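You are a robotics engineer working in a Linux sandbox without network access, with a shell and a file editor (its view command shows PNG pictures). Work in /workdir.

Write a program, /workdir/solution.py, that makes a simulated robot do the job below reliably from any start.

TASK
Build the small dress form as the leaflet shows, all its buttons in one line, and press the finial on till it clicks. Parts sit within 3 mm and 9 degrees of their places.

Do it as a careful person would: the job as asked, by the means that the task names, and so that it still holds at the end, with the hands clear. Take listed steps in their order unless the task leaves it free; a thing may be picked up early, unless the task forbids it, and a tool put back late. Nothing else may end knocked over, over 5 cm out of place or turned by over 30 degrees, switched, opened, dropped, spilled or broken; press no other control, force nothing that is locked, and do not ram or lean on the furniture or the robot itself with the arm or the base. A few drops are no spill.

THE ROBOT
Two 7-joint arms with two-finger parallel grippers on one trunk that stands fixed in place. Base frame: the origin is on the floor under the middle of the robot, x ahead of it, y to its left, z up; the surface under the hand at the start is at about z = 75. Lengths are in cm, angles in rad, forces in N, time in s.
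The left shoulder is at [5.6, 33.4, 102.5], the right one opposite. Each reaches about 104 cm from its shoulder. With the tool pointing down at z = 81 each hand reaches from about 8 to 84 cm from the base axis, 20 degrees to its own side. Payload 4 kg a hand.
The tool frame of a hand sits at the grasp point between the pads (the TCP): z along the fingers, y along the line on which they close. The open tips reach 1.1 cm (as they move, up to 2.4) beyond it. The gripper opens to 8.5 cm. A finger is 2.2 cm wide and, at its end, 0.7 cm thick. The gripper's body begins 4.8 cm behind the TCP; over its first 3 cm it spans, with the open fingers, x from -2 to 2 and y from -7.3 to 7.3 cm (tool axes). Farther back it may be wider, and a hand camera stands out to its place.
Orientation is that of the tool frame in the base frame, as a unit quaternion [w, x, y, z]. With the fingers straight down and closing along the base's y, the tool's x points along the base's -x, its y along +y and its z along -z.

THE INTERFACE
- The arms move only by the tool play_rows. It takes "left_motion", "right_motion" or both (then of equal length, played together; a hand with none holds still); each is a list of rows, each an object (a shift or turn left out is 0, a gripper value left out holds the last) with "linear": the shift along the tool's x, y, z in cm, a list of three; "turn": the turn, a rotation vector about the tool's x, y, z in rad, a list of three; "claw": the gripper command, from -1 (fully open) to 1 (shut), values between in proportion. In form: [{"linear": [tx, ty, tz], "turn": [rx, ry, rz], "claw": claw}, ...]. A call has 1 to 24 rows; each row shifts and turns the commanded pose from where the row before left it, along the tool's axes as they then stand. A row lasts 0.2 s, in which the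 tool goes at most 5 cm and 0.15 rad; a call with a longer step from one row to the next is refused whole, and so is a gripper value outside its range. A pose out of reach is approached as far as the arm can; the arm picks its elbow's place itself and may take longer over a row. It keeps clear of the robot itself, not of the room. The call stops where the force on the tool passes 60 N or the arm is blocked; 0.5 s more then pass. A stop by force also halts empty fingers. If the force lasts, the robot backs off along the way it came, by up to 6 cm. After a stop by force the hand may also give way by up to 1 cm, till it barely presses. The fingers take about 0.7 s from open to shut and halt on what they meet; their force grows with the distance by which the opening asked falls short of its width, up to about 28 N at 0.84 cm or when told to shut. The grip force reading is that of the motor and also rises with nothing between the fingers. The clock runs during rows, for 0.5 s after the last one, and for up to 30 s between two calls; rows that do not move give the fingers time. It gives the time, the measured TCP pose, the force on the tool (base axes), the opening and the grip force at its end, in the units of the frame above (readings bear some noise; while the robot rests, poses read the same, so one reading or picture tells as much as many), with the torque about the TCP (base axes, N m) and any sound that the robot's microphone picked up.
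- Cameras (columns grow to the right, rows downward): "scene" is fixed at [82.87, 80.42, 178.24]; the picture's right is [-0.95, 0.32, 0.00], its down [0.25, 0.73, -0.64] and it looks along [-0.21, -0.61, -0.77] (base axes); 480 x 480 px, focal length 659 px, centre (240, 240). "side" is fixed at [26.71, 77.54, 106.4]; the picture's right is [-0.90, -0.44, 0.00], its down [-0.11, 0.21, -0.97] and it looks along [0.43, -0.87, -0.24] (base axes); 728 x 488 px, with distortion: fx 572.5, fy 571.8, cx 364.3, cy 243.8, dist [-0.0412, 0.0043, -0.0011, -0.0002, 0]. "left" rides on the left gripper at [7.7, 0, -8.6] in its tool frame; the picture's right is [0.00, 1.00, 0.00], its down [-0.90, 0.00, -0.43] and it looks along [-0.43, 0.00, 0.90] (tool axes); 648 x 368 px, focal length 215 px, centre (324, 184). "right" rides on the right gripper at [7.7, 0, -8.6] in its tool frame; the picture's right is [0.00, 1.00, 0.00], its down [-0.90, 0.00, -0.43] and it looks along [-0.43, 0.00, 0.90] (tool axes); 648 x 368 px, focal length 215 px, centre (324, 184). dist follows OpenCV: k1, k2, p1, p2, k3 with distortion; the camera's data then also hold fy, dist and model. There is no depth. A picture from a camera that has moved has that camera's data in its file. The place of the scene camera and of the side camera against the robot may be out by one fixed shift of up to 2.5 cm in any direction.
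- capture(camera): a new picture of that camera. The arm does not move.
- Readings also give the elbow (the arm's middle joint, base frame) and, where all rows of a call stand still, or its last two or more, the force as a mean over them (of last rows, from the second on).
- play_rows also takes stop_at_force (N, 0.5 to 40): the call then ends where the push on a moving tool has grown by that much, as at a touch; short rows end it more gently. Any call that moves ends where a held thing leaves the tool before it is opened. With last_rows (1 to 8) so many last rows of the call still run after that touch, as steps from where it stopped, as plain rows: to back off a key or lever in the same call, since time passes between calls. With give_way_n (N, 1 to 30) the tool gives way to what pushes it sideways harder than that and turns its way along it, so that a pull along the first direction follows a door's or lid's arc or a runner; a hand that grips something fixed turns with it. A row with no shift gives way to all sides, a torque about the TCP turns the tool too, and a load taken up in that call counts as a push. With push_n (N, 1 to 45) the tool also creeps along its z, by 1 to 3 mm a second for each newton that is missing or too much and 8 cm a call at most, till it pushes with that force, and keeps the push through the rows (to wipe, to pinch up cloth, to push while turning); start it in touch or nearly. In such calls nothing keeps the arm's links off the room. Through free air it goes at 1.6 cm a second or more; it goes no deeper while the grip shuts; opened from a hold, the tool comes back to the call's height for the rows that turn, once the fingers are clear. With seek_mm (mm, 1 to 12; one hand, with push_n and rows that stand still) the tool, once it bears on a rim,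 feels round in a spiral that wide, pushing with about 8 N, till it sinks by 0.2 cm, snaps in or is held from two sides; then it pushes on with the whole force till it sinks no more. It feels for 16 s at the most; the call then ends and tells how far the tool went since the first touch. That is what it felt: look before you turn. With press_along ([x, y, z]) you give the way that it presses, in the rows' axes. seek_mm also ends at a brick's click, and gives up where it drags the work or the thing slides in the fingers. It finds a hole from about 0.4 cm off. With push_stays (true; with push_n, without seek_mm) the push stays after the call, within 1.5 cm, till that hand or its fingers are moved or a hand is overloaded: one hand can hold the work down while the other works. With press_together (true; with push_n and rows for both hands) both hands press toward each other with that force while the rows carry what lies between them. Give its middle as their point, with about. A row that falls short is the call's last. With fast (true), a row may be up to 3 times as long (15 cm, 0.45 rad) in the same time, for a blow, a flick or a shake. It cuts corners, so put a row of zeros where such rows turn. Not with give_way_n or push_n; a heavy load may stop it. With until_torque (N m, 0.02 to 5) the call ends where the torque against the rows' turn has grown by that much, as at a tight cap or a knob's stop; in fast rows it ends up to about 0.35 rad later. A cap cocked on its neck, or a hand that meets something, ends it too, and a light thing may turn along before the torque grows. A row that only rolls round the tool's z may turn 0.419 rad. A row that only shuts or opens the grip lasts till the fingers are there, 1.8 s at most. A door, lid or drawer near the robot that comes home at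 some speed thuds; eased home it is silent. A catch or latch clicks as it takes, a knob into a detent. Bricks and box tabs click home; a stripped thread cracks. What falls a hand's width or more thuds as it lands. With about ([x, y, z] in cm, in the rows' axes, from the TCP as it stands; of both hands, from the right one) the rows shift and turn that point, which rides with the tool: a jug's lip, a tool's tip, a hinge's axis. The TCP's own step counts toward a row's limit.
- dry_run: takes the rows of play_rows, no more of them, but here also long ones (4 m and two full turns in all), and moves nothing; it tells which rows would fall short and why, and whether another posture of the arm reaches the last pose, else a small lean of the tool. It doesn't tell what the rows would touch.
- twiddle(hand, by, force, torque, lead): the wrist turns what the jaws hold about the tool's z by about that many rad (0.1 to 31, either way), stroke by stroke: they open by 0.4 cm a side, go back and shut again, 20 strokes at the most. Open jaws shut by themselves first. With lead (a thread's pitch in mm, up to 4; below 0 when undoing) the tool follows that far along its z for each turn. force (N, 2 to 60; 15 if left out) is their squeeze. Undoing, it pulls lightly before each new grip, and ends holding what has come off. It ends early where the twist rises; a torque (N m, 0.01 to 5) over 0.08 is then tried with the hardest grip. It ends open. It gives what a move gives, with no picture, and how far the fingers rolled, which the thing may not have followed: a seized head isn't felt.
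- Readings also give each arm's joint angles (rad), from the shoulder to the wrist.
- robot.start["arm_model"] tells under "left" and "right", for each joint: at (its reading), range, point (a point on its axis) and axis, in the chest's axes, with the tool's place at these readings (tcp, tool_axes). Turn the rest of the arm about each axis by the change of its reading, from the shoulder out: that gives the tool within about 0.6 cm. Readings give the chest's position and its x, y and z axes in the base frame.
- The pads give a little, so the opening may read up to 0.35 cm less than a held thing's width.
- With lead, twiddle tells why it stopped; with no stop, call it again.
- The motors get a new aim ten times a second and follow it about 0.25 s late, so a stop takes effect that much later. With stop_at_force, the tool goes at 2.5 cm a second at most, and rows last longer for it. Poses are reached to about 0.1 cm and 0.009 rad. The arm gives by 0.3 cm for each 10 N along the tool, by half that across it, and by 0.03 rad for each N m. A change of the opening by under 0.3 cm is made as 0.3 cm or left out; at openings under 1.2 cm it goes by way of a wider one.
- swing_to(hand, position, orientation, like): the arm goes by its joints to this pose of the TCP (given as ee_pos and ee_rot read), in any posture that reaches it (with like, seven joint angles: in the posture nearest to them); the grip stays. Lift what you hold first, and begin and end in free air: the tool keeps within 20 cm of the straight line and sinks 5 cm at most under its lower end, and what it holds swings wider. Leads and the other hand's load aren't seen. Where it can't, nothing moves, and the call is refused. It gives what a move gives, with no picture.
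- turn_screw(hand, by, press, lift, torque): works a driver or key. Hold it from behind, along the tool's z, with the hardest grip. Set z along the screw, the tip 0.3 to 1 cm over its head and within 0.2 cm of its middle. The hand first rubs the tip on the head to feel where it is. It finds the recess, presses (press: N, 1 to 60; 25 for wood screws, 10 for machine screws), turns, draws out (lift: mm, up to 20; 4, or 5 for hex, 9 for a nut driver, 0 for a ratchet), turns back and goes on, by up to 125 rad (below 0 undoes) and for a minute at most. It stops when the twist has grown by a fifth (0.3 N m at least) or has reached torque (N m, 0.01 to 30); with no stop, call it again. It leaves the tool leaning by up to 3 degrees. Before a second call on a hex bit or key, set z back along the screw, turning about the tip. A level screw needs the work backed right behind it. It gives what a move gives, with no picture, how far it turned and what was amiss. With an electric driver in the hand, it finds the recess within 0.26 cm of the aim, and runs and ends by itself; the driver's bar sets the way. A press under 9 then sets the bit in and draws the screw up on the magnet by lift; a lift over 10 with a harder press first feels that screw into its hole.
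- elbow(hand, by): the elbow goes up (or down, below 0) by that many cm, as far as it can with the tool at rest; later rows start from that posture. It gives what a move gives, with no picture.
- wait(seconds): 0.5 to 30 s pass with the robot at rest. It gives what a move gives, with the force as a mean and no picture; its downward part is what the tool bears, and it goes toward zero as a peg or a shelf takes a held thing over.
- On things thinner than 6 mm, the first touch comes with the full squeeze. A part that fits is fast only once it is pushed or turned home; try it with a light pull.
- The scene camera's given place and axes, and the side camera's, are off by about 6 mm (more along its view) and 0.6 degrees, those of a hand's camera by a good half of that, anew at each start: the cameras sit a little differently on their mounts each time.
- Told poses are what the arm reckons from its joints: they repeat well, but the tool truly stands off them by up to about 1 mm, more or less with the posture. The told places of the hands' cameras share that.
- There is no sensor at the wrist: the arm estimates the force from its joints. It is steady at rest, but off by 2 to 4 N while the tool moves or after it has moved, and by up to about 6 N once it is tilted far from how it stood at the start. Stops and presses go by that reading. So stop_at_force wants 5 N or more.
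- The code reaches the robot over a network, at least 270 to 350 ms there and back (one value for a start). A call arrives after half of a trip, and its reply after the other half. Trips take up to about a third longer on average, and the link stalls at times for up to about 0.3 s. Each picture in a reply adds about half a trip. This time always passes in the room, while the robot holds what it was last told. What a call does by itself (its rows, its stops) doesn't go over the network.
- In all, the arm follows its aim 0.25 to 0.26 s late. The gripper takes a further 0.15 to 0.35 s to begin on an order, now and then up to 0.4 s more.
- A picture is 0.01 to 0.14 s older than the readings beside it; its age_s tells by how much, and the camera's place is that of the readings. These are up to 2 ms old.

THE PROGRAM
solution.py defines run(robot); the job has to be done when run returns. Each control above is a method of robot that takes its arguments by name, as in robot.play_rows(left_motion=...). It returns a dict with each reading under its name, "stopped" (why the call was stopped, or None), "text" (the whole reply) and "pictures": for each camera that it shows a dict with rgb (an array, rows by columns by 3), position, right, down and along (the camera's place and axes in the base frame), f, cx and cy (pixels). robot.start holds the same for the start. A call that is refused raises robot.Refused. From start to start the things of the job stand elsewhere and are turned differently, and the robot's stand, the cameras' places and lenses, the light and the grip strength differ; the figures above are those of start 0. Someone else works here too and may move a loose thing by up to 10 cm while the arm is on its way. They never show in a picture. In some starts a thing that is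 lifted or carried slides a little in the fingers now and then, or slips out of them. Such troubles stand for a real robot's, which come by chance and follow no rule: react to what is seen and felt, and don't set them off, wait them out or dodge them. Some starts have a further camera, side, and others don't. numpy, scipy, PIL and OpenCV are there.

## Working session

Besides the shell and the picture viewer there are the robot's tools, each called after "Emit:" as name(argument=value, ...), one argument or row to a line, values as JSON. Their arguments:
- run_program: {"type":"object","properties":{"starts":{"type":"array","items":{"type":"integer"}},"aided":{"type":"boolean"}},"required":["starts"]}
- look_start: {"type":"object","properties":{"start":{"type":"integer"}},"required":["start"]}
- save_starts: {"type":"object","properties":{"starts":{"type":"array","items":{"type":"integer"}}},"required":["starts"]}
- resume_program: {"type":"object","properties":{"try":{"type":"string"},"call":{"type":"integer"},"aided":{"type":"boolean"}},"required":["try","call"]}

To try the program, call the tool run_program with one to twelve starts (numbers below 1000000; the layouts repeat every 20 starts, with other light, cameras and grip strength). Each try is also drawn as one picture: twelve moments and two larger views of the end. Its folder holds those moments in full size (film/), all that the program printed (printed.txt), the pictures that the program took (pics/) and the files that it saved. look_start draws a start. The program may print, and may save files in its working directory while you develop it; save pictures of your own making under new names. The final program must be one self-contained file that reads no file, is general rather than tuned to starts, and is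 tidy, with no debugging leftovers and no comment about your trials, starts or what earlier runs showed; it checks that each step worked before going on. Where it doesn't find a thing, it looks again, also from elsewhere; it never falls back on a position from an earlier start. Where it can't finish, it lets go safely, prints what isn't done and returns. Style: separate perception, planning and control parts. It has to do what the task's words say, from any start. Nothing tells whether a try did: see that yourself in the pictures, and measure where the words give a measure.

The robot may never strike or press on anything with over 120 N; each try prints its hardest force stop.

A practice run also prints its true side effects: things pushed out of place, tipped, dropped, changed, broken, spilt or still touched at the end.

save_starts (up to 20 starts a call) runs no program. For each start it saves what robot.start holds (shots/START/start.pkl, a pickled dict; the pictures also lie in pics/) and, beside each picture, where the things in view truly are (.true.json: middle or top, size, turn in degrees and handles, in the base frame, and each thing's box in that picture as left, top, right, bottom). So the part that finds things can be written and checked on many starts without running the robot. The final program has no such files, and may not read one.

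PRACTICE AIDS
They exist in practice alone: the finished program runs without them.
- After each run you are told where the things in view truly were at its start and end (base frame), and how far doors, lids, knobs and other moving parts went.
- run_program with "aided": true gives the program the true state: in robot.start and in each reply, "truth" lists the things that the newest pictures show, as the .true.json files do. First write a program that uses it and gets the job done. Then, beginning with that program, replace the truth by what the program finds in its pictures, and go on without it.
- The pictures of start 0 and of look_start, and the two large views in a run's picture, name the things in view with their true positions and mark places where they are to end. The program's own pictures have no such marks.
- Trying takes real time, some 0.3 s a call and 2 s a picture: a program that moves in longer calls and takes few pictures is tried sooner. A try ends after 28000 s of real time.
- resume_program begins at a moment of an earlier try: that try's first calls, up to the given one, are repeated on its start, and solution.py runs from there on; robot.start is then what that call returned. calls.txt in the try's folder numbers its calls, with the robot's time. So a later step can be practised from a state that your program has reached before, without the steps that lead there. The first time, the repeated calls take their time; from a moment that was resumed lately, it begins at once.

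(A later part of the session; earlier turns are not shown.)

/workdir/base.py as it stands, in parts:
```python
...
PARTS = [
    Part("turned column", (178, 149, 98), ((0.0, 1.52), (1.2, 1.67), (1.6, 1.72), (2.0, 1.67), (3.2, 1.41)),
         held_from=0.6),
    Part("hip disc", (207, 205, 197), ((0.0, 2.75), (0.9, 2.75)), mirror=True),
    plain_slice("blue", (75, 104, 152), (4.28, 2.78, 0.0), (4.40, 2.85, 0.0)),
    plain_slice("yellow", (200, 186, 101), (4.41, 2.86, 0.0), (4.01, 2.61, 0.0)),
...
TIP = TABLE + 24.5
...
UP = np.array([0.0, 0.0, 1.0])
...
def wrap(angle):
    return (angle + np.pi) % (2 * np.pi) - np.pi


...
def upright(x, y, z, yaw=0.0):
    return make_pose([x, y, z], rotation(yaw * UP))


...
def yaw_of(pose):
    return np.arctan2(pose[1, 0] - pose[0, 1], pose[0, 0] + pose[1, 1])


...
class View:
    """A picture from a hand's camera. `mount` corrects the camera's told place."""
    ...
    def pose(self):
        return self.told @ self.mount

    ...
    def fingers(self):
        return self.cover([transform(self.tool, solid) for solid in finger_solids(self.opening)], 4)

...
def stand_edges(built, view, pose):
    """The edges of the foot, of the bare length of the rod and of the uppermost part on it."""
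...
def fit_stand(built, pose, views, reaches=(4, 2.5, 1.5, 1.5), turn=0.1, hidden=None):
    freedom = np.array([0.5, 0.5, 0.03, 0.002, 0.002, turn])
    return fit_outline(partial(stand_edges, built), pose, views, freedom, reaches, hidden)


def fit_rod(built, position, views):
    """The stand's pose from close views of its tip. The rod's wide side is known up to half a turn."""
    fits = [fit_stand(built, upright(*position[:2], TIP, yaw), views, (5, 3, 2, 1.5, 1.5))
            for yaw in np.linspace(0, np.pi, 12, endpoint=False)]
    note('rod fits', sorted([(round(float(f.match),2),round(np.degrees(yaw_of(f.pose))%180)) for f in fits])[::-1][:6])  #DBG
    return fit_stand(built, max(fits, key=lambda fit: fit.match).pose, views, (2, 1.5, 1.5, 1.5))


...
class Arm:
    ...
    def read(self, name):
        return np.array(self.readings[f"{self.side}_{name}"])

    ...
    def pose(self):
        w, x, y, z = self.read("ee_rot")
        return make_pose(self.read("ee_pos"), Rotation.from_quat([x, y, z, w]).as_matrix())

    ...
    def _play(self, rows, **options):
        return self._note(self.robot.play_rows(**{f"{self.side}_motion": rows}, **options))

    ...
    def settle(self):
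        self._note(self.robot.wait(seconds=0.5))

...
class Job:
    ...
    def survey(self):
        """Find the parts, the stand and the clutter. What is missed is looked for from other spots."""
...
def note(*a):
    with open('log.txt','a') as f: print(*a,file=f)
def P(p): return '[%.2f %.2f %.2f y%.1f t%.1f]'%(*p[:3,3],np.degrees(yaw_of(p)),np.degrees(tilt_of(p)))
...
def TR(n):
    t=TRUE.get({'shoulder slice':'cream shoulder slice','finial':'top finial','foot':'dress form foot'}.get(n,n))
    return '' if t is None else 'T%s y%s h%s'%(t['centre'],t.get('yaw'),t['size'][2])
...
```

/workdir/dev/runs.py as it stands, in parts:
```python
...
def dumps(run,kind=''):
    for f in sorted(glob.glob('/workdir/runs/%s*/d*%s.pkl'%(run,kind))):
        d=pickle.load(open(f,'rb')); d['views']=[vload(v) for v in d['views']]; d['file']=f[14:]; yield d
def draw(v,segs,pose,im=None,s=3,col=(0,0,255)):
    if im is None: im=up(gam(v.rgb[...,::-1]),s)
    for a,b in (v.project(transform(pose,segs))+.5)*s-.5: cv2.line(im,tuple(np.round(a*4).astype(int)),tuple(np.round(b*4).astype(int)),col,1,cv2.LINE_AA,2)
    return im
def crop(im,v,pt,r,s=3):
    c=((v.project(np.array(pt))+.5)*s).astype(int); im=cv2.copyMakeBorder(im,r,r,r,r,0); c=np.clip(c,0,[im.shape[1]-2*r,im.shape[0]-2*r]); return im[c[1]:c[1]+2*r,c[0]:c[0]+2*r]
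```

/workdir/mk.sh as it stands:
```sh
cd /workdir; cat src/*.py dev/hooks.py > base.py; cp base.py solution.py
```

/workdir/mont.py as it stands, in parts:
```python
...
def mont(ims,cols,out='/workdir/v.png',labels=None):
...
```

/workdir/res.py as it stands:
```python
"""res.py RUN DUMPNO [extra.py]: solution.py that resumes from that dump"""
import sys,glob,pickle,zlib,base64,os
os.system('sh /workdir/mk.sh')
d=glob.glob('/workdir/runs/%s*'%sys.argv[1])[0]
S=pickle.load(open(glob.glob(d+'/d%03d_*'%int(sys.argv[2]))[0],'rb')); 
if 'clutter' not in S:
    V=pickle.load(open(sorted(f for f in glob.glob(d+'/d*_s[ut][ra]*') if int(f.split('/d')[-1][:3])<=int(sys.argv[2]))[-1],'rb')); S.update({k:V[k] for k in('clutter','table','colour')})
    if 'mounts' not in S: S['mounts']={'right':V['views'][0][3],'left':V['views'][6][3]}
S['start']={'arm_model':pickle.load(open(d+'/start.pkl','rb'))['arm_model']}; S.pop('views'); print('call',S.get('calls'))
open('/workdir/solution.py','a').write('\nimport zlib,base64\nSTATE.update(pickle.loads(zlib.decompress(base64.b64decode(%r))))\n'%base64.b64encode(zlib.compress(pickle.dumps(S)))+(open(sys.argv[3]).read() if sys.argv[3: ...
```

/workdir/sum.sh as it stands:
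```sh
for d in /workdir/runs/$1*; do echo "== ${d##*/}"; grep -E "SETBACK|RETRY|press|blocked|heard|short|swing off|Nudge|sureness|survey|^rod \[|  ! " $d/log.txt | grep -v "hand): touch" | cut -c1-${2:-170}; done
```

```bash
cd /workdir; f(){ grep -B$3 -A${4:-0} -E "$2" runs/013_start$1/log.txt | cut -c1-165; echo; }; f 1 "SETBACK 364" 3; f 1 "SETBACK 1376" 16; f 1 "SETBACK 2048" 5 5; tail -12 runs/013_start1/log.txt | cut -c1-165; f 2 "SETBACK 487" 22;  f 2 "SETBACK 808" 24; f 6 "SETBACK 232" 4;  f 6 "SETBACK 874" 14 14
```

```text
  spot neck piece moved [0.09 0.  ] score 0.89 0.98 [66.92 25.54 75.00 y89.2 t0.0] T[66.9, 25.5, 75.7] y-66.0 h1.4
346.2 call 155 d 14 blue slice Grip left lean 0.0 yaw 3.14 to [56.50 13.50 75.00 y5.4 t0.0]
  spot blue slice moved [0.84 0.01] score 0.0 0.15 [60.43 33.97 74.98 y-44.0 t0.0] T[67.8, 32.0, 75.8] y-45.0 h1.6
SETBACK 364.3 the blue slice is not where it should be

1105.8 call 482 d 53 orange slice Grip right lean 1.03 yaw 3.14 to [67.32 6.16 89.10 y5.4 t0.0]
  spot orange slice moved [0.17 0.  ] score 0.78 0.97 [56.59 13.45 75.02 y6.1 t0.0] T[56.5, 13.0, 75.8] y6.0 h1.6
  grip 5.66 5.62 42.8 [-3.1 -2.3  3.1]
  held <0.05 -0.09 -0.01 | -0.0 -0.2 -1.1> (0.97, 0.98) 223 [58.08 5.25 100.48 y4.4 t0.1] T[58.1, 4.7, 101.2] y5.0 h1.6
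  stand [67.25 6.16 99.50 y5.4 t0.0] 0.65 77 T[67.2, 6.2, 87.2] y5.0 h24.5
    at 8.16 [-2.8 -1.3 -0.1] 5.62
    at 0.82 [-1.7 -1.8  1.2] 5.62
    at 0.06 [-3.  -1.1  3.9] 5.62
  mounted <0.00 -0.02 0.04 | -0.0 -0.1 0.9> 0.91 0.73 T[67.2, 5.6, 89.9] y6.0 h1.6 T[67.2, 6.2, 87.2] y5.0 h24.5
SETBACK 1170.9 no way was found to take the teal slice
survey 1301.6 missing []
rod fits [(0.75, 7), (0.75, 1), (0.74, 4), (0.65, 132), (0.65, 38), (0.65, 29)]
rod [67.15 6.23 99.49 y5.4 t0.1] 0.75 T[67.2, 6.2, 87.2] y5.0 h24.5
1341.9 call 580 d 60 teal slice Grip right lean 0.25 yaw 5.5 to [71.50 -28.50 75.00 y5.4 t0.0]
  spot teal slice moved [0.08 0.01] score 0.62 0.79 [74.29 -32.13 75.00 y161.1 t0.0] T[74.5, -31.5, 75.8] y161.0 h1.6
  grip 7.16 5.77 20.5 [-1.2  1.1  3.2]
SETBACK 1376.6 the fingers missed the teal slice

  grip 3.06 3.0 42.8 [-2.4 -1.2  1.1]
  held <-0.01 -0.06 -0.01 | 0.0 0.2 -0.0> (0.87, 0.9) 156 [61.94 5.55 100.51 y5.7 t0.4] T[61.9, 5.6, 101.0] y-131.0 h0.9
  stand [67.35 6.15 99.50 y5.4 t0.0] 0.74 119 T[67.2, 6.2, 87.2] y5.0 h24.5
    at -0.07 [-3.8 -1.8  2. ] 3.0
  mounted <-0.05 0.01 -0.02 | 0.0 0.0 -0.0> 0.88 0.39 T[67.2, 6.3, 97.8] y-131.0 h0.9 T[67.2, 6.2, 87.2] y5.0 h24.5
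SETBACK 2048.5 the neck ring is not seen on the rod
survey 2252.1 missing ['neck ring']
rod fits [(0.7, 2), (0.68, 134), (0.68, 89), (0.68, 76), (0.68, 62), (0.68, 13)]
rod [67.17 6.20 99.49 y2.8 t0.1] 0.7 T[67.2, 6.2, 87.2] y5.0 h24.5
  mounted <0.03 0.06 -0.07 | 0.1 0.1 -0.0> 0.93 0.59 T[67.2, 6.3, 97.8] y-131.0 h0.9 T[67.2, 6.2, 87.2] y5.0 h24.5
2294.6 call 1013 d 98 finial Grip left lean 1.03 yaw 3.14 to [67.17 6.20 98.30 y5.4 t0.0]

  held <-0.02 0.06 -0.00 | -0.0 -0.0 0.0> (0.75, 0.76) 72 [62.13 5.81 100.48 y5.4 t0.4] T[62.2, 5.7, 101.8] y18.0 h2.7
  stand [67.27 6.23 99.50 y5.4 t0.0] 0.8 80 T[67.2, 6.2, 87.2] y5.0 h24.5
    ! 2349.5 {} stopped in row 11 (left hand): touch's line, as far along as t
    at 0.26 [1.8 0.4 1.3] 2.38
    at 0.25 [1.7 1.3 7.2] 2.38
    ! 2353.0 {} stopped in row 4 (left hand): touch's line, as far along as th
    at 0.27 [1.8 0.8 1.3] 2.38
  press 12 [ 65.85   6.05 101.2 ] [ 1.4  1.1 10.7] 2.38 
    ! 2358.9 {'heard': 'snap'} 
  press 18 [ 65.8    6.08 101.08] [-2.4  3.7 21.3] 2.38 snap
    short left 1.63 0.025 [ 0.08  0.84 -1.09  1.77 -1.19 -1.33  1.14]
  mounted <-0.03 0.02 -0.01 | -0.0 -0.0 0.0> 0.9 0.81 T[67.2, 6.2, 99.8] y19.0 h2.7 T[67.2, 6.2, 87.2] y5.0 h24.5
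  spot blue slice moved [0.02 0.01] score 0.84 0.93 [68.40 17.87 74.99 y8.7 t0.0] T[68.4, 18.0, 75.8] y9.0 h1.6
  grip 5.7 5.61 28.5 [-1.1  0.4 -1.2]
  held <-0.05 -0.09 -0.05 | -0.0 -0.1 -0.8> (0.9, 0.88) 257 [45.91 0.50 100.49 y7.7 t0.2] T[45.9, 0.6, 101.4] y8.0 h1.6
  stand [55.89 1.93 99.50 y8.5 t0.0] 0.81 59 T[55.8, 2.0, 87.2] y-177.0 h24.5
    at 16.47 [-1.5  1.3  2.6] 5.61
    ! 393.1 {} stopped in row 4 (left hand): touch's line, as far along as th
    at 16.39 [-0.1  0.5 -2.9] 5.61
  RETRY
  held <-0.15 -0.10 0.26 | -0.3 1.2 -0.9> (0.72, 0.92) 250 [45.78 0.30 100.79 y7.8 t1.3] T[45.8, 0.4, 101.7] y8.0 h1.6
  stand [55.86 1.92 99.50 y8.5 t0.0] 0.6 58 T[55.8, 2.0, 87.2] y-177.0 h24.5
    at 16.65 [-0.3  2.   2.8] 5.61
    ! 421.9 {} stopped in row 3 (left hand): touch's line, as far along as th
    at 16.56 [ 0.3  0.3 -2.9] 5.65
  RETRY
  held <-0.19 -0.09 0.36 | 0.7 3.1 -1.2> (0.56, 0.88) 253 [45.72 0.24 100.81 y7.5 t3.0] T[45.7, 0.3, 101.7] y8.0 h1.6
  stand [55.88 1.92 99.50 y8.5 t0.0] 0.64 64 T[55.8, 2.0, 87.2] y-177.0 h24.5
    ! 449.3 {} stopped in row 15 (left hand): touch's line, as far along as t
    at 16.66 [-0.1  0.1 -1.1] 5.65
    ! 450.8 {} stopped in row 3 (left hand): touch's line, as far along as th
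    at 16.64 [-0.5  0.3 -1.8] 5.65
  RETRY
  down [-0.02 -0.03 -0.16] [ 0.6  0.5 -3.7] 5.65
SETBACK 487.1 the blue slice does not go onto the rod

    ! 669.1 {} stopped in row 4 (left hand): touch's line, as far along as th
    at 16.51 [-0.2  0.5 -3. ] 5.65
    ! 670.8 {} stopped in row 4 (left hand): touch's line, as far along as th
    at 15.93 [ 0.8  1.9 -0.9] 5.65
    ! 672.3 {} stopped in row 3 (left hand): touch's line, as far along as th
    at 15.94 [ 3.4  0.6 -0.1] 5.65
  RETRY
  held <-0.24 -0.11 0.31 | 0.3 10.2 -1.5> (0.45, 0.89) 267 [45.64 0.56 100.77 y5.9 t10.2] T[45.8, 0.7, 101.6] y6.0 h1.6
  stand [55.81 1.94 99.50 y7.3 t0.0] 0.75 64 T[55.8, 2.1, 87.2] y-176.0 h24.5
    ! 702.5 {} stopped in row 15 (left hand): touch's line, as far along as t
    at 16.65 [-0.1  0.7 -1.1] 5.65
    ! 704.0 {} stopped in row 4 (left hand): touch's line, as far along as th
    at 16.57 [ 0.8  0.9 -3.5] 5.65
  RETRY
  held <-0.24 -0.08 0.29 | 0.7 10.3 -1.5> (0.43, 0.89) 266 [45.64 0.59 100.75 y5.8 t10.3] T[45.8, 0.7, 101.6] y6.0 h1.6
  stand [55.82 1.97 99.50 y7.3 t0.0] 0.73 62 T[55.8, 2.1, 87.2] y-176.0 h24.5
    at 16.19 [ 0.5  1.2 -1.1] 5.65
    at 0.86 [-0.8  3.3 -0.4] 5.65
    at -0.11 [-0.6  3.4  2.7] 5.65
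  mounted <0.00 0.03 0.01 | -0.0 -0.0 -0.1> 0.82 0.78 T[55.8, 2.1, 81.9] y8.0 h1.6 T[55.8, 2.1, 87.2] y-176.0 h24.5
759.2 call 360 d 27 yellow slice Grip right lean 0.0 yaw 0.0 to [49.00 -16.50 75.00 y7.3 t0.0]
  spot yellow slice moved [0.07 0.01] score 0.83 0.88 [47.31 -17.28 75.07 y-148.9 t0.0] T[47.3, -17.3, 75.8] y-149.0 h1.6
  grip 5.72 5.52 28.1 [0.5 0.2 0.5]
    ! 781.0 {} stopped in row 5 (right hand): the held thing left the tool; the commanded pose is now the measured one
SETBACK 808.2 the yellow slice has slipped out

    at 20.25 [ 3.6 -0.7  3.6] 3.31
    at 0.82 [0.3 1.5 2.5] 3.31
    at -0.01 [-0.6  2.3  5.1] 3.31
  mounted <0.03 0.06 0.00 | -0.0 -0.0 0.0> 0.78 0.41 T[71.9, -9.7, 78.6] y-18.0 h3.2 T[71.8, -9.6, 87.2] y-89.0 h24.5
SETBACK 232.3 the turned column is not seen on the rod

    at -0.09 [ 1.3 -1.6  3. ] 5.62
  mounted <0.05 0.01 -0.01 | -0.0 0.1 0.4> 0.88 0.82 T[71.8, -9.6, 81.9] y-89.0 h1.6 T[71.8, -9.6, 87.2] y-89.0 h24.5
628.7 call 282 d 17 yellow slice Nudge right lean 0.25 yaw 3.67 to [72.85 -39.74 74.99 y-6.0 t0.0]
661.8 call 292 d 18 yellow slice Grip right lean 0.25 yaw 2.36 to [59.50 -15.00 75.00 y-88.4 t0.0]
  spot yellow slice moved [1.03 0.08] score 0.64 0.94 [73.69 -39.15 74.98 y-10.6 t0.0] T[73.7, -39.2, 75.8] y-11.0 h1.6
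SETBACK 685.2 the yellow slice is not where it should be
survey 788.8 missing []
rod fits [(0.86, 90), (0.85, 92), (0.84, 93), (0.72, 44), (0.71, 119), (0.71, 33)]
rod [71.86 -9.53 99.51 y91.5 t0.2] 0.85 T[71.8, -9.6, 87.2] y-89.0 h24.5
829.5 call 368 d 22 yellow slice Grip right lean 0.0 yaw 2.36 to [58.00 -16.50 75.00 y-88.4 t0.0]
  spot yellow slice moved [0.19 0.01] score 0.76 0.97 [73.65 -39.13 74.95 y-10.9 t0.0] T[73.7, -39.2, 75.8] y-11.0 h1.6
  grip 7.42 6.94 29.6 [-1.1  0.4  4.4]
    ! 851.2 {} stopped in row 3 (right hand): the held thing left the tool; the commanded pose is now the measured one
    short right 1.41 0.002 [-0.2   1.15 -0.36  0.74  0.35  1.29 -1.03]
SETBACK 874.3 the yellow slice has slipped out
survey 973.1 missing []
rod fits [(0.86, 91), (0.86, 89), (0.85, 92), (0.73, 44), (0.71, 51), (0.71, 35)]
rod [71.86 -9.57 99.51 y90.4 t0.2] 0.86 T[71.8, -9.6, 87.2] y-89.0 h24.5
1013.2 call 453 d 26 yellow slice Grip right lean 0.25 yaw 2.88 to [58.00 -16.50 75.00 y-88.4 t0.0]
  spot yellow slice moved [0.19 0.01] score 0.6 0.93 [74.24 -39.93 74.95 y-35.2 t0.0] T[74.3, -40.0, 75.8] y-35.0 h1.6
  grip 5.98 5.69 29.7 [-0.2  0.6  0.8]
  down [ 0.02 -0.03  0.08] [-0.6 -0.7  2.7] 5.66
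  spot yellow slice moved [0.1  0.02] score 0.54 0.9 [57.94 -16.58 74.99 y-89.8 t0.0] T[58.0, -16.6, 75.8] y-90.0 h1.6
1057.1 call 473 d 29 yellow slice Grip left lean 1.03 yaw 3.14 to [71.86 -9.57 82.70 y-88.4 t0.0]
  spot yellow slice moved [0.2 0. ] score 0.6 0.79 [58.10 -16.71 74.99 y-89.9 t0.0] T[58.0, -16.6, 75.8] y-90.0 h1.6
  grip 5.72 5.54 29.7 [ 1.9 -0.2  2.6]
  held <0.17 0.14 -0.24 | 2.3 -0.6 0.2> (0.8, 0.89) 328 [71.72 0.28 100.27 y-88.1 t2.4] T[71.5, 0.5, 101.3] y-88.0 h1.6
  stand [71.97 -9.69 99.50 y-88.4 t0.0] 0.6 68 T[71.8, -9.6, 87.2] y-89.0 h24.5
    at 14.59 [ 3.9 -4.4  0.6] 5.54
```

```bash
cd /workdir && grep "call.*finial" runs/013_start4/log.txt | tail -1; cat > dev/exp.py <<'EOF'
def press(self,arm):
    def st(tag): note(tag,arm.pose[:3,3],arm.read('ft_force'),arm.opening,arm.heard,TR('finial'),TR('foot'))
    def dz(d,**kw):
        R=arm.pose[:3,:3]; n=int(abs(d)/.1+.5); arm._play([{'linear':(R.T@UP*d/n).tolist()}]*n+[{}],**kw)
    z0=arm.pose[2,3]; st('start')
    for k in range(7):
        dz(-.3); arm.robot.capture(camera=arm.side); st('down')
        if arm.heard: break
    arm.settle(); st('wait')
    for k in range(k+3):
        dz(.3); arm.robot.capture(camera=arm.side); st('up')
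    dz(-.6); st('back')
    return True
Job.press=press
EOF
python res.py 013_start4 $(grep "call.*finial" runs/013_start4/log.txt | tail -1 | awk '{print $5}') dev/exp.py
```

```text
1427.1 call 666 d 85 finial Grip left lean 1.03 yaw 2.09 to [71.78 -7.38 98.30 y40.4 t0.0]
call 666
```

Emit:
resume_program(
  try="013_start4",
  call=666,
  aided=true,
)

```text
start 4: the program ran to its end; ended at 1513 s after 58 calls; force stops 0; side effects: none; picture: runs/014_start4/film.png
truly, at the start (base frame, cm): dress form foot middle [71.7, -7.2, 87.2], turned 40.0 degrees; turned column middle [48.4, -1.4, 76.6], turned -47.0 degrees; hip disc middle [62.5, -21.5, 75.4], turned 107.0 degrees; blue slice middle [60.0, 26.8, 75.8], turned -85.0 degrees; yellow slice middle [57.4, -46.9, 75.8], turned -27.0 degrees; green slice middle [49.6, 10.4, 75.8], turned -74.0 degrees; pink slice middle [76.3, 26.3, 75.8], turned -57.0 degrees; purple slice middle [49.6, -11.2, 75.8], turned 111.0 degrees; orange slice middle [68.9, 10.7, 75.8], turned -34.0 degrees; teal slice middle [51.3, -36.2, 75.8], turned 143.0 degrees; red slice middle [50.0, 27.4, 75.8], turned 27.0 degrees; cream shoulder slice middle [57.9, 7.0, 76.0], turned -80.0 degrees; neck piece middle [77.7, 8.9, 75.7], turned 9.0 degrees; neck ring middle [71.9, -36.9, 75.4], turned -109.0 degrees; top finial middle [57.9, -14.9, 76.3], turned 102.0 degrees
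truly, at the end (base frame, cm): dress form foot middle [71.8, -7.2, 87.2], turned 40.0 degrees; turned column middle [71.8, -7.2, 78.6], turned -47.0 degrees; hip disc middle [71.7, -7.2, 80.6], turned 107.0 degrees; blue slice middle [71.8, -7.2, 81.9], turned 40.0 degrees; yellow slice middle [71.8, -7.2, 83.5], turned 40.0 degrees; green slice middle [71.8, -7.3, 85.1], turned 40.0 degrees; pink slice middle [71.8, -7.2, 86.7], turned 40.0 degrees; purple slice middle [72.0, -7.4, 88.2], turned 41.0 degrees; orange slice middle [72.2, -7.7, 89.8], turned 40.0 degrees; teal slice middle [72.2, -7.6, 91.4], turned 41.0 degrees; red slice middle [71.9, -7.4, 93.0], turned 40.0 degrees; cream shoulder slice middle [71.8, -7.2, 94.9], turned 40.0 degrees; neck piece middle [71.8, -7.3, 96.6], turned 10.0 degrees; neck ring middle [71.8, -7.2, 97.8], turned -166.0 degrees; top finial middle [71.8, -7.2, 99.9], turned 99.0 degrees
```

```bash
cd /workdir && cat runs/014_start4/log.txt | cut -c1-200; python - <<'EOF'
from dev.runs import *
d=next(dumps('013_start2','rod')); t=d['truth']['dress form foot']; ims=[]
f=fit_rod([],d['stand'][:3,3],d['views']); print(P(f.pose),t)
for v in d['views']:
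    ims.append(crop(up(gam(v.rgb[...,::-1]),5),v,f.pose[:3,3]-3*UP,125,5))
for v in d['views']:
    ims.append(crop(draw(v,stand_edges([],v,f.pose),f.pose,s=5),v,f.pose[:3,3]-3*UP,125,5))
mont(ims,5)
EOF
```

```text
1427.1 call 666 d 1 finial Grip left lean 1.03 yaw 2.09 to [71.78 -7.38 98.30 y40.4 t0.0]
  spot finial moved [0.08 0.  ] score 0.67 0.96 [57.94 -15.02 75.00 y40.4 t0.0] T[57.9, -14.9, 76.3] y102.0 h2.7
  grip 2.44 2.37 29.0 [-4.3  2.   1.3]
  held <-0.08 -0.04 0.00 | 0.0 -0.0 -0.0> (0.66, 0.72) 70 [66.98 -5.76 100.47 y40.0 t0.2] T[66.9, -5.6, 101.9] y102.0 h2.7
  stand [71.81 -7.40 99.50 y40.4 t0.0] 0.74 78 T[71.8, -7.2, 87.2] y40.0 h24.5
    at 0.2 [-5.2  1.2  6.1] 2.37
start [ 70.58  -6.84 101.19] [-5.2  1.2  6.1] 2.37  T[71.8, -7.3, 99.9] y102.0 h2.7 T[71.8, -7.2, 87.2] y40.0 h24.5
down [ 70.57  -6.84 101.18] [-5.6  1.2  9.4] 2.37  T[71.8, -7.3, 99.9] y102.0 h2.7 T[71.8, -7.2, 87.2] y40.0 h24.5
down [ 70.57  -6.84 101.17] [-6.   1.7 12.3] 2.37  T[71.8, -7.3, 99.9] y102.0 h2.7 T[71.8, -7.2, 87.2] y40.0 h24.5
down [ 70.57  -6.85 101.15] [-6.6  2.3 15.1] 2.37  T[71.8, -7.3, 99.9] y102.0 h2.7 T[71.8, -7.2, 87.2] y40.0 h24.5
down [ 70.58  -6.82 101.11] [-7.2  2.9 18.2] 2.37  T[71.8, -7.3, 99.8] y102.0 h2.7 T[71.8, -7.2, 87.2] y40.0 h24.5
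down [ 70.61  -6.83 100.92] [-5.   1.8 19.3] 2.37  T[71.8, -7.3, 99.8] y101.0 h2.7 T[71.8, -7.2, 87.2] y40.0 h24.5
    ! 1480.3 {'heard': 'snap'} 
down [ 70.59  -6.81 100.32] [-4.6  2.4 17.5] 2.37 snap T[71.8, -7.2, 99.8] y101.0 h2.7 T[71.8, -7.2, 87.2] y40.0 h24.5
wait [ 70.59  -6.81 100.32] [-4.8  2.3 17.8] 2.37 snap T[71.8, -7.2, 99.8] y101.0 h2.7 T[71.8, -7.2, 87.2] y40.0 h24.5
up [ 70.6   -6.81 100.33] [-5.3  2.3 14.7] 2.37 snap T[71.8, -7.2, 99.8] y100.0 h2.7 T[71.8, -7.2, 87.2] y40.0 h24.5
up [ 70.6   -6.81 100.33] [-4.6  1.8 11.6] 2.37 snap T[71.8, -7.2, 99.8] y100.0 h2.7 T[71.8, -7.2, 87.2] y40.0 h24.5
up [ 70.6   -6.81 100.33] [-4.3  1.4  7.6] 2.37 snap T[71.8, -7.2, 99.8] y100.0 h2.7 T[71.8, -7.2, 87.2] y40.0 h24.5
up [ 70.6   -6.82 100.34] [-3.5  0.7  4.7] 2.37 snap T[71.8, -7.2, 99.8] y100.0 h2.7 T[71.8, -7.2, 87.2] y40.0 h24.5
up [ 70.61  -6.82 100.36] [-3.7  0.3  0.4] 2.37 snap T[71.8, -7.2, 99.8] y100.0 h2.7 T[71.8, -7.2, 87.2] y40.0 h24.5
    ! 1494.6 {'heard': 'pop'} 
up [ 70.61  -6.87 100.75] [-3.7  0.9  0.8] 2.37 snappop T[71.8, -7.3, 100.1] y100.0 h2.7 T[71.8, -7.2, 87.2] y40.0 h24.5
up [ 70.6   -6.85 101.07] [-3.   1.6  0.5] 2.37 snappop T[71.8, -7.3, 100.4] y100.0 h2.7 T[71.8, -7.2, 87.2] y40.0 h24.5
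up [ 70.6   -6.84 101.4 ] [-2.6  3.   0.7] 2.37 snappop T[71.8, -7.3, 100.8] y100.0 h2.7 T[71.8, -7.2, 87.2] y40.0 h24.5
back [ 70.61  -6.85 100.71] [-3.6  2.4  1.2] 2.37 snappop T[71.8, -7.2, 100.1] y100.0 h2.7 T[71.8, -7.2, 87.2] y40.0 h24.5
  mounted <0.08 -0.03 0.01 | 0.0 0.0 0.0> 0.98 0.92 T[71.8, -7.2, 99.9] y99.0 h2.7 T[71.8, -7.2, 87.2] y40.0 h24.5
[55.81 1.99 99.53 y8.5 t0.1] {'name': 'dress form foot', 'centre': [55.8, 2.0, 87.2], 'size': [12.0, 12.0, 24.5], 'yaw': -177.0, 'tilt': 0, 'foot_top_z': [75.0, 99.5]}
```

View /workdir/v.png

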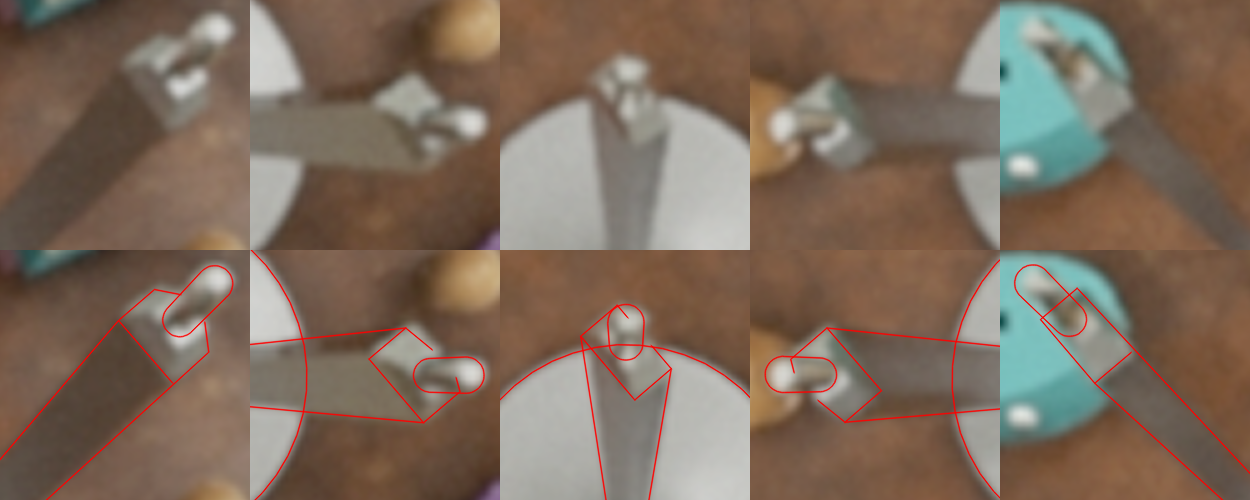

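```bash
cd /workdir
cat > dev/evalrod.py <<'EOF'
from dev.runs import *
M=pickle.load(open('/workdir/mounts.pkl','rb'))
def cases():
    for d in sorted(glob.glob('/workdir/runs/008_*')):
        D_=pickle.load(open(d+'/survey.pkl','rb')); t=D_['T']['dress form foot']
        yield d[-7:],[],[View(*D_['rod'][k],M[d,D_['side']]) for k in(1,2,6,4,5) if D_['rod'][k] is not None],t
    for r in RODRUNS:
        for d in dumps(r,'rod'):
            if d['built']<10 and 'dress form foot' in d['truth']: yield d['file'][4:16],PARTS[:d['built']],d['views'],d['truth']['dress form foot']
RODRUNS=('009','013')
def err(p,t): return np.degrees(wrap(2*(yaw_of(p)-np.radians(t['yaw'])))/2)
EOF
python - <<'EOF'
from dev.evalrod import *
for n,b,V,t in cases():
    o=[]
    for off in(-8,0,8):
        p=upright(*t['centre'][:2],TIP,np.radians(t['yaw']+off)); p=fit_stand(b,p,V,(5,3,2,1.5,1.5)).pose; e=[err(p,t)]
        for k in range(3): f=fit_stand(b,p,V,(1.5,)*4); p=f.pose; e.append(err(p,t))
        o.append('%5.1f %5.1f (%.2f)'%(e[0],e[-1],f.match))
    print(n,len(b),*o,sep=' | ')
EOF
```

```text
start40 | 0 |  -0.4   0.5 (0.90) |   0.3   0.5 (0.90) |   1.2   0.5 (0.90)
start41 | 0 |  -1.7  -0.4 (0.90) |  -0.3  -0.3 (0.90) |   1.3  -0.3 (0.90)
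start42 | 0 |  -0.7   0.3 (0.88) |   0.3   0.4 (0.88) |   1.5   0.4 (0.87)
start43 | 0 |  -6.3  -5.5 (0.89) |  -1.0  -0.9 (0.89) |   0.6  -0.9 (0.89)
start44 | 0 |  -1.8  -0.9 (0.89) |  -0.7  -0.9 (0.89) |   0.3  -0.9 (0.89)
start45 | 0 |  -1.0  -0.3 (0.91) |  -0.3  -0.2 (0.91) |   0.5  -0.3 (0.91)
start46 | 0 |  -0.6   0.1 (0.93) |   0.1   0.0 (0.93) |   0.9   0.0 (0.93)
start47 | 0 |  -0.4   0.4 (0.92) |   0.4   0.4 (0.92) |   1.1   0.5 (0.92)
start48 | 0 |  -0.9  -0.1 (0.91) |   0.0  -0.1 (0.91) |   0.8  -0.1 (0.92)
start49 | 0 |  -0.7   0.6 (0.89) |   0.5   0.6 (0.89) |   1.6   0.6 (0.89)
start0/d002_ | 0 |  -1.8  -0.5 (0.90) |   0.5  -0.4 (0.90) |   3.2   0.3 (0.90)
start0/d042_ | 8 |   0.3   1.4 (0.72) |   1.2   1.4 (0.72) |   2.3   1.4 (0.72)
start0/d044_ | 8 |  -0.1   0.7 (0.72) |   0.7   0.7 (0.72) |   1.5   0.6 (0.72)
start1/d002_ | 0 |  -1.1   0.6 (0.90) |   0.4   0.6 (0.90) |   1.8   0.6 (0.90)
start1/d017_ | 2 |  -1.3   0.7 (0.88) |   0.4   0.7 (0.88) |   2.4   0.8 (0.88)
start1/d059_ | 8 |  -1.1   0.0 (0.74) |   0.1  -0.0 (0.74) |   1.6  -0.0 (0.74)
start1/d063_ | 8 |  -1.1   0.7 (0.75) |   0.6   0.7 (0.75) |   3.2   0.7 (0.75)
start2/d002_ | 0 |   0.9   6.7 (0.87) |   4.6   6.9 (0.87) |   6.6   6.9 (0.87)
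start2/d020_ | 2 |  -1.4   5.0 (0.88) |   3.1   5.6 (0.87) |   6.1   5.9 (0.87)
start2/d030_ | 3 |   0.5   5.6 (0.83) |   3.0   5.8 (0.83) |   5.8   5.9 (0.83)
start4/d002_ | 0 |  -0.9   0.7 (0.89) |   0.7   0.7 (0.89) |   1.9   0.7 (0.89)
start6/d002_ | 0 |  -1.1   0.1 (0.90) |  -0.0   0.2 (0.90) |   1.0   0.2 (0.90)
start6/d008_ | 0 |  -1.1   0.5 (0.86) |   0.5   0.6 (0.86) |   1.7   0.7 (0.86)
start6/d021_ | 3 |   0.0   0.9 (0.85) |   0.7   0.9 (0.85) |   1.5   0.9 (0.85)
start6/d025_ | 3 |  -1.2  -0.3 (0.86) |  -0.4  -0.3 (0.86) |   0.3  -0.3 (0.86)
```

```bash
cd /workdir && ls && cat mk.sh && wc -l src/*.py dev/*.py
```

```text
base.py
cloud.pkl
dev
ep.sh
log.txt
m_scene0.png
m_scene1.png
m_side.png
mk.sh
mont.py
mounts.pkl
pics
res.py
runs
scenes.pkl
shots
solution.py
src
start0
sum.sh
t.py
truth.py
v.png
v2.png
v3.png
cd /workdir; cat src/*.py dev/hooks.py > base.py; cp base.py solution.py
    14 src/00_head.py
   123 src/10_shapes.py
    97 src/20_geometry.py
   116 src/30_camera.py
    84 src/32_fit.py
   299 src/33_find.py
    85 src/40_chain.py
   345 src/42_plan.py
   111 src/50_arm.py
   287 src/60_job.py
    26 dev/collect.py
    17 dev/data.py
    15 dev/evalfind.py
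    21 dev/evalplan.py
    11 dev/evalrod.py
    14 dev/exp.py
     4 dev/geo.py
    35 dev/hooks.py
    34 dev/kin.py
    35 dev/lib0.py
    60 dev/lib1.py
    24 dev/mkscenes.py
    12 dev/prep.py
    45 dev/proto_arm.py
    12 dev/runs.py
    77 dev/shapefit.py
     8 dev/showplan.py
    49 dev/standfit.py
  2060 total
```

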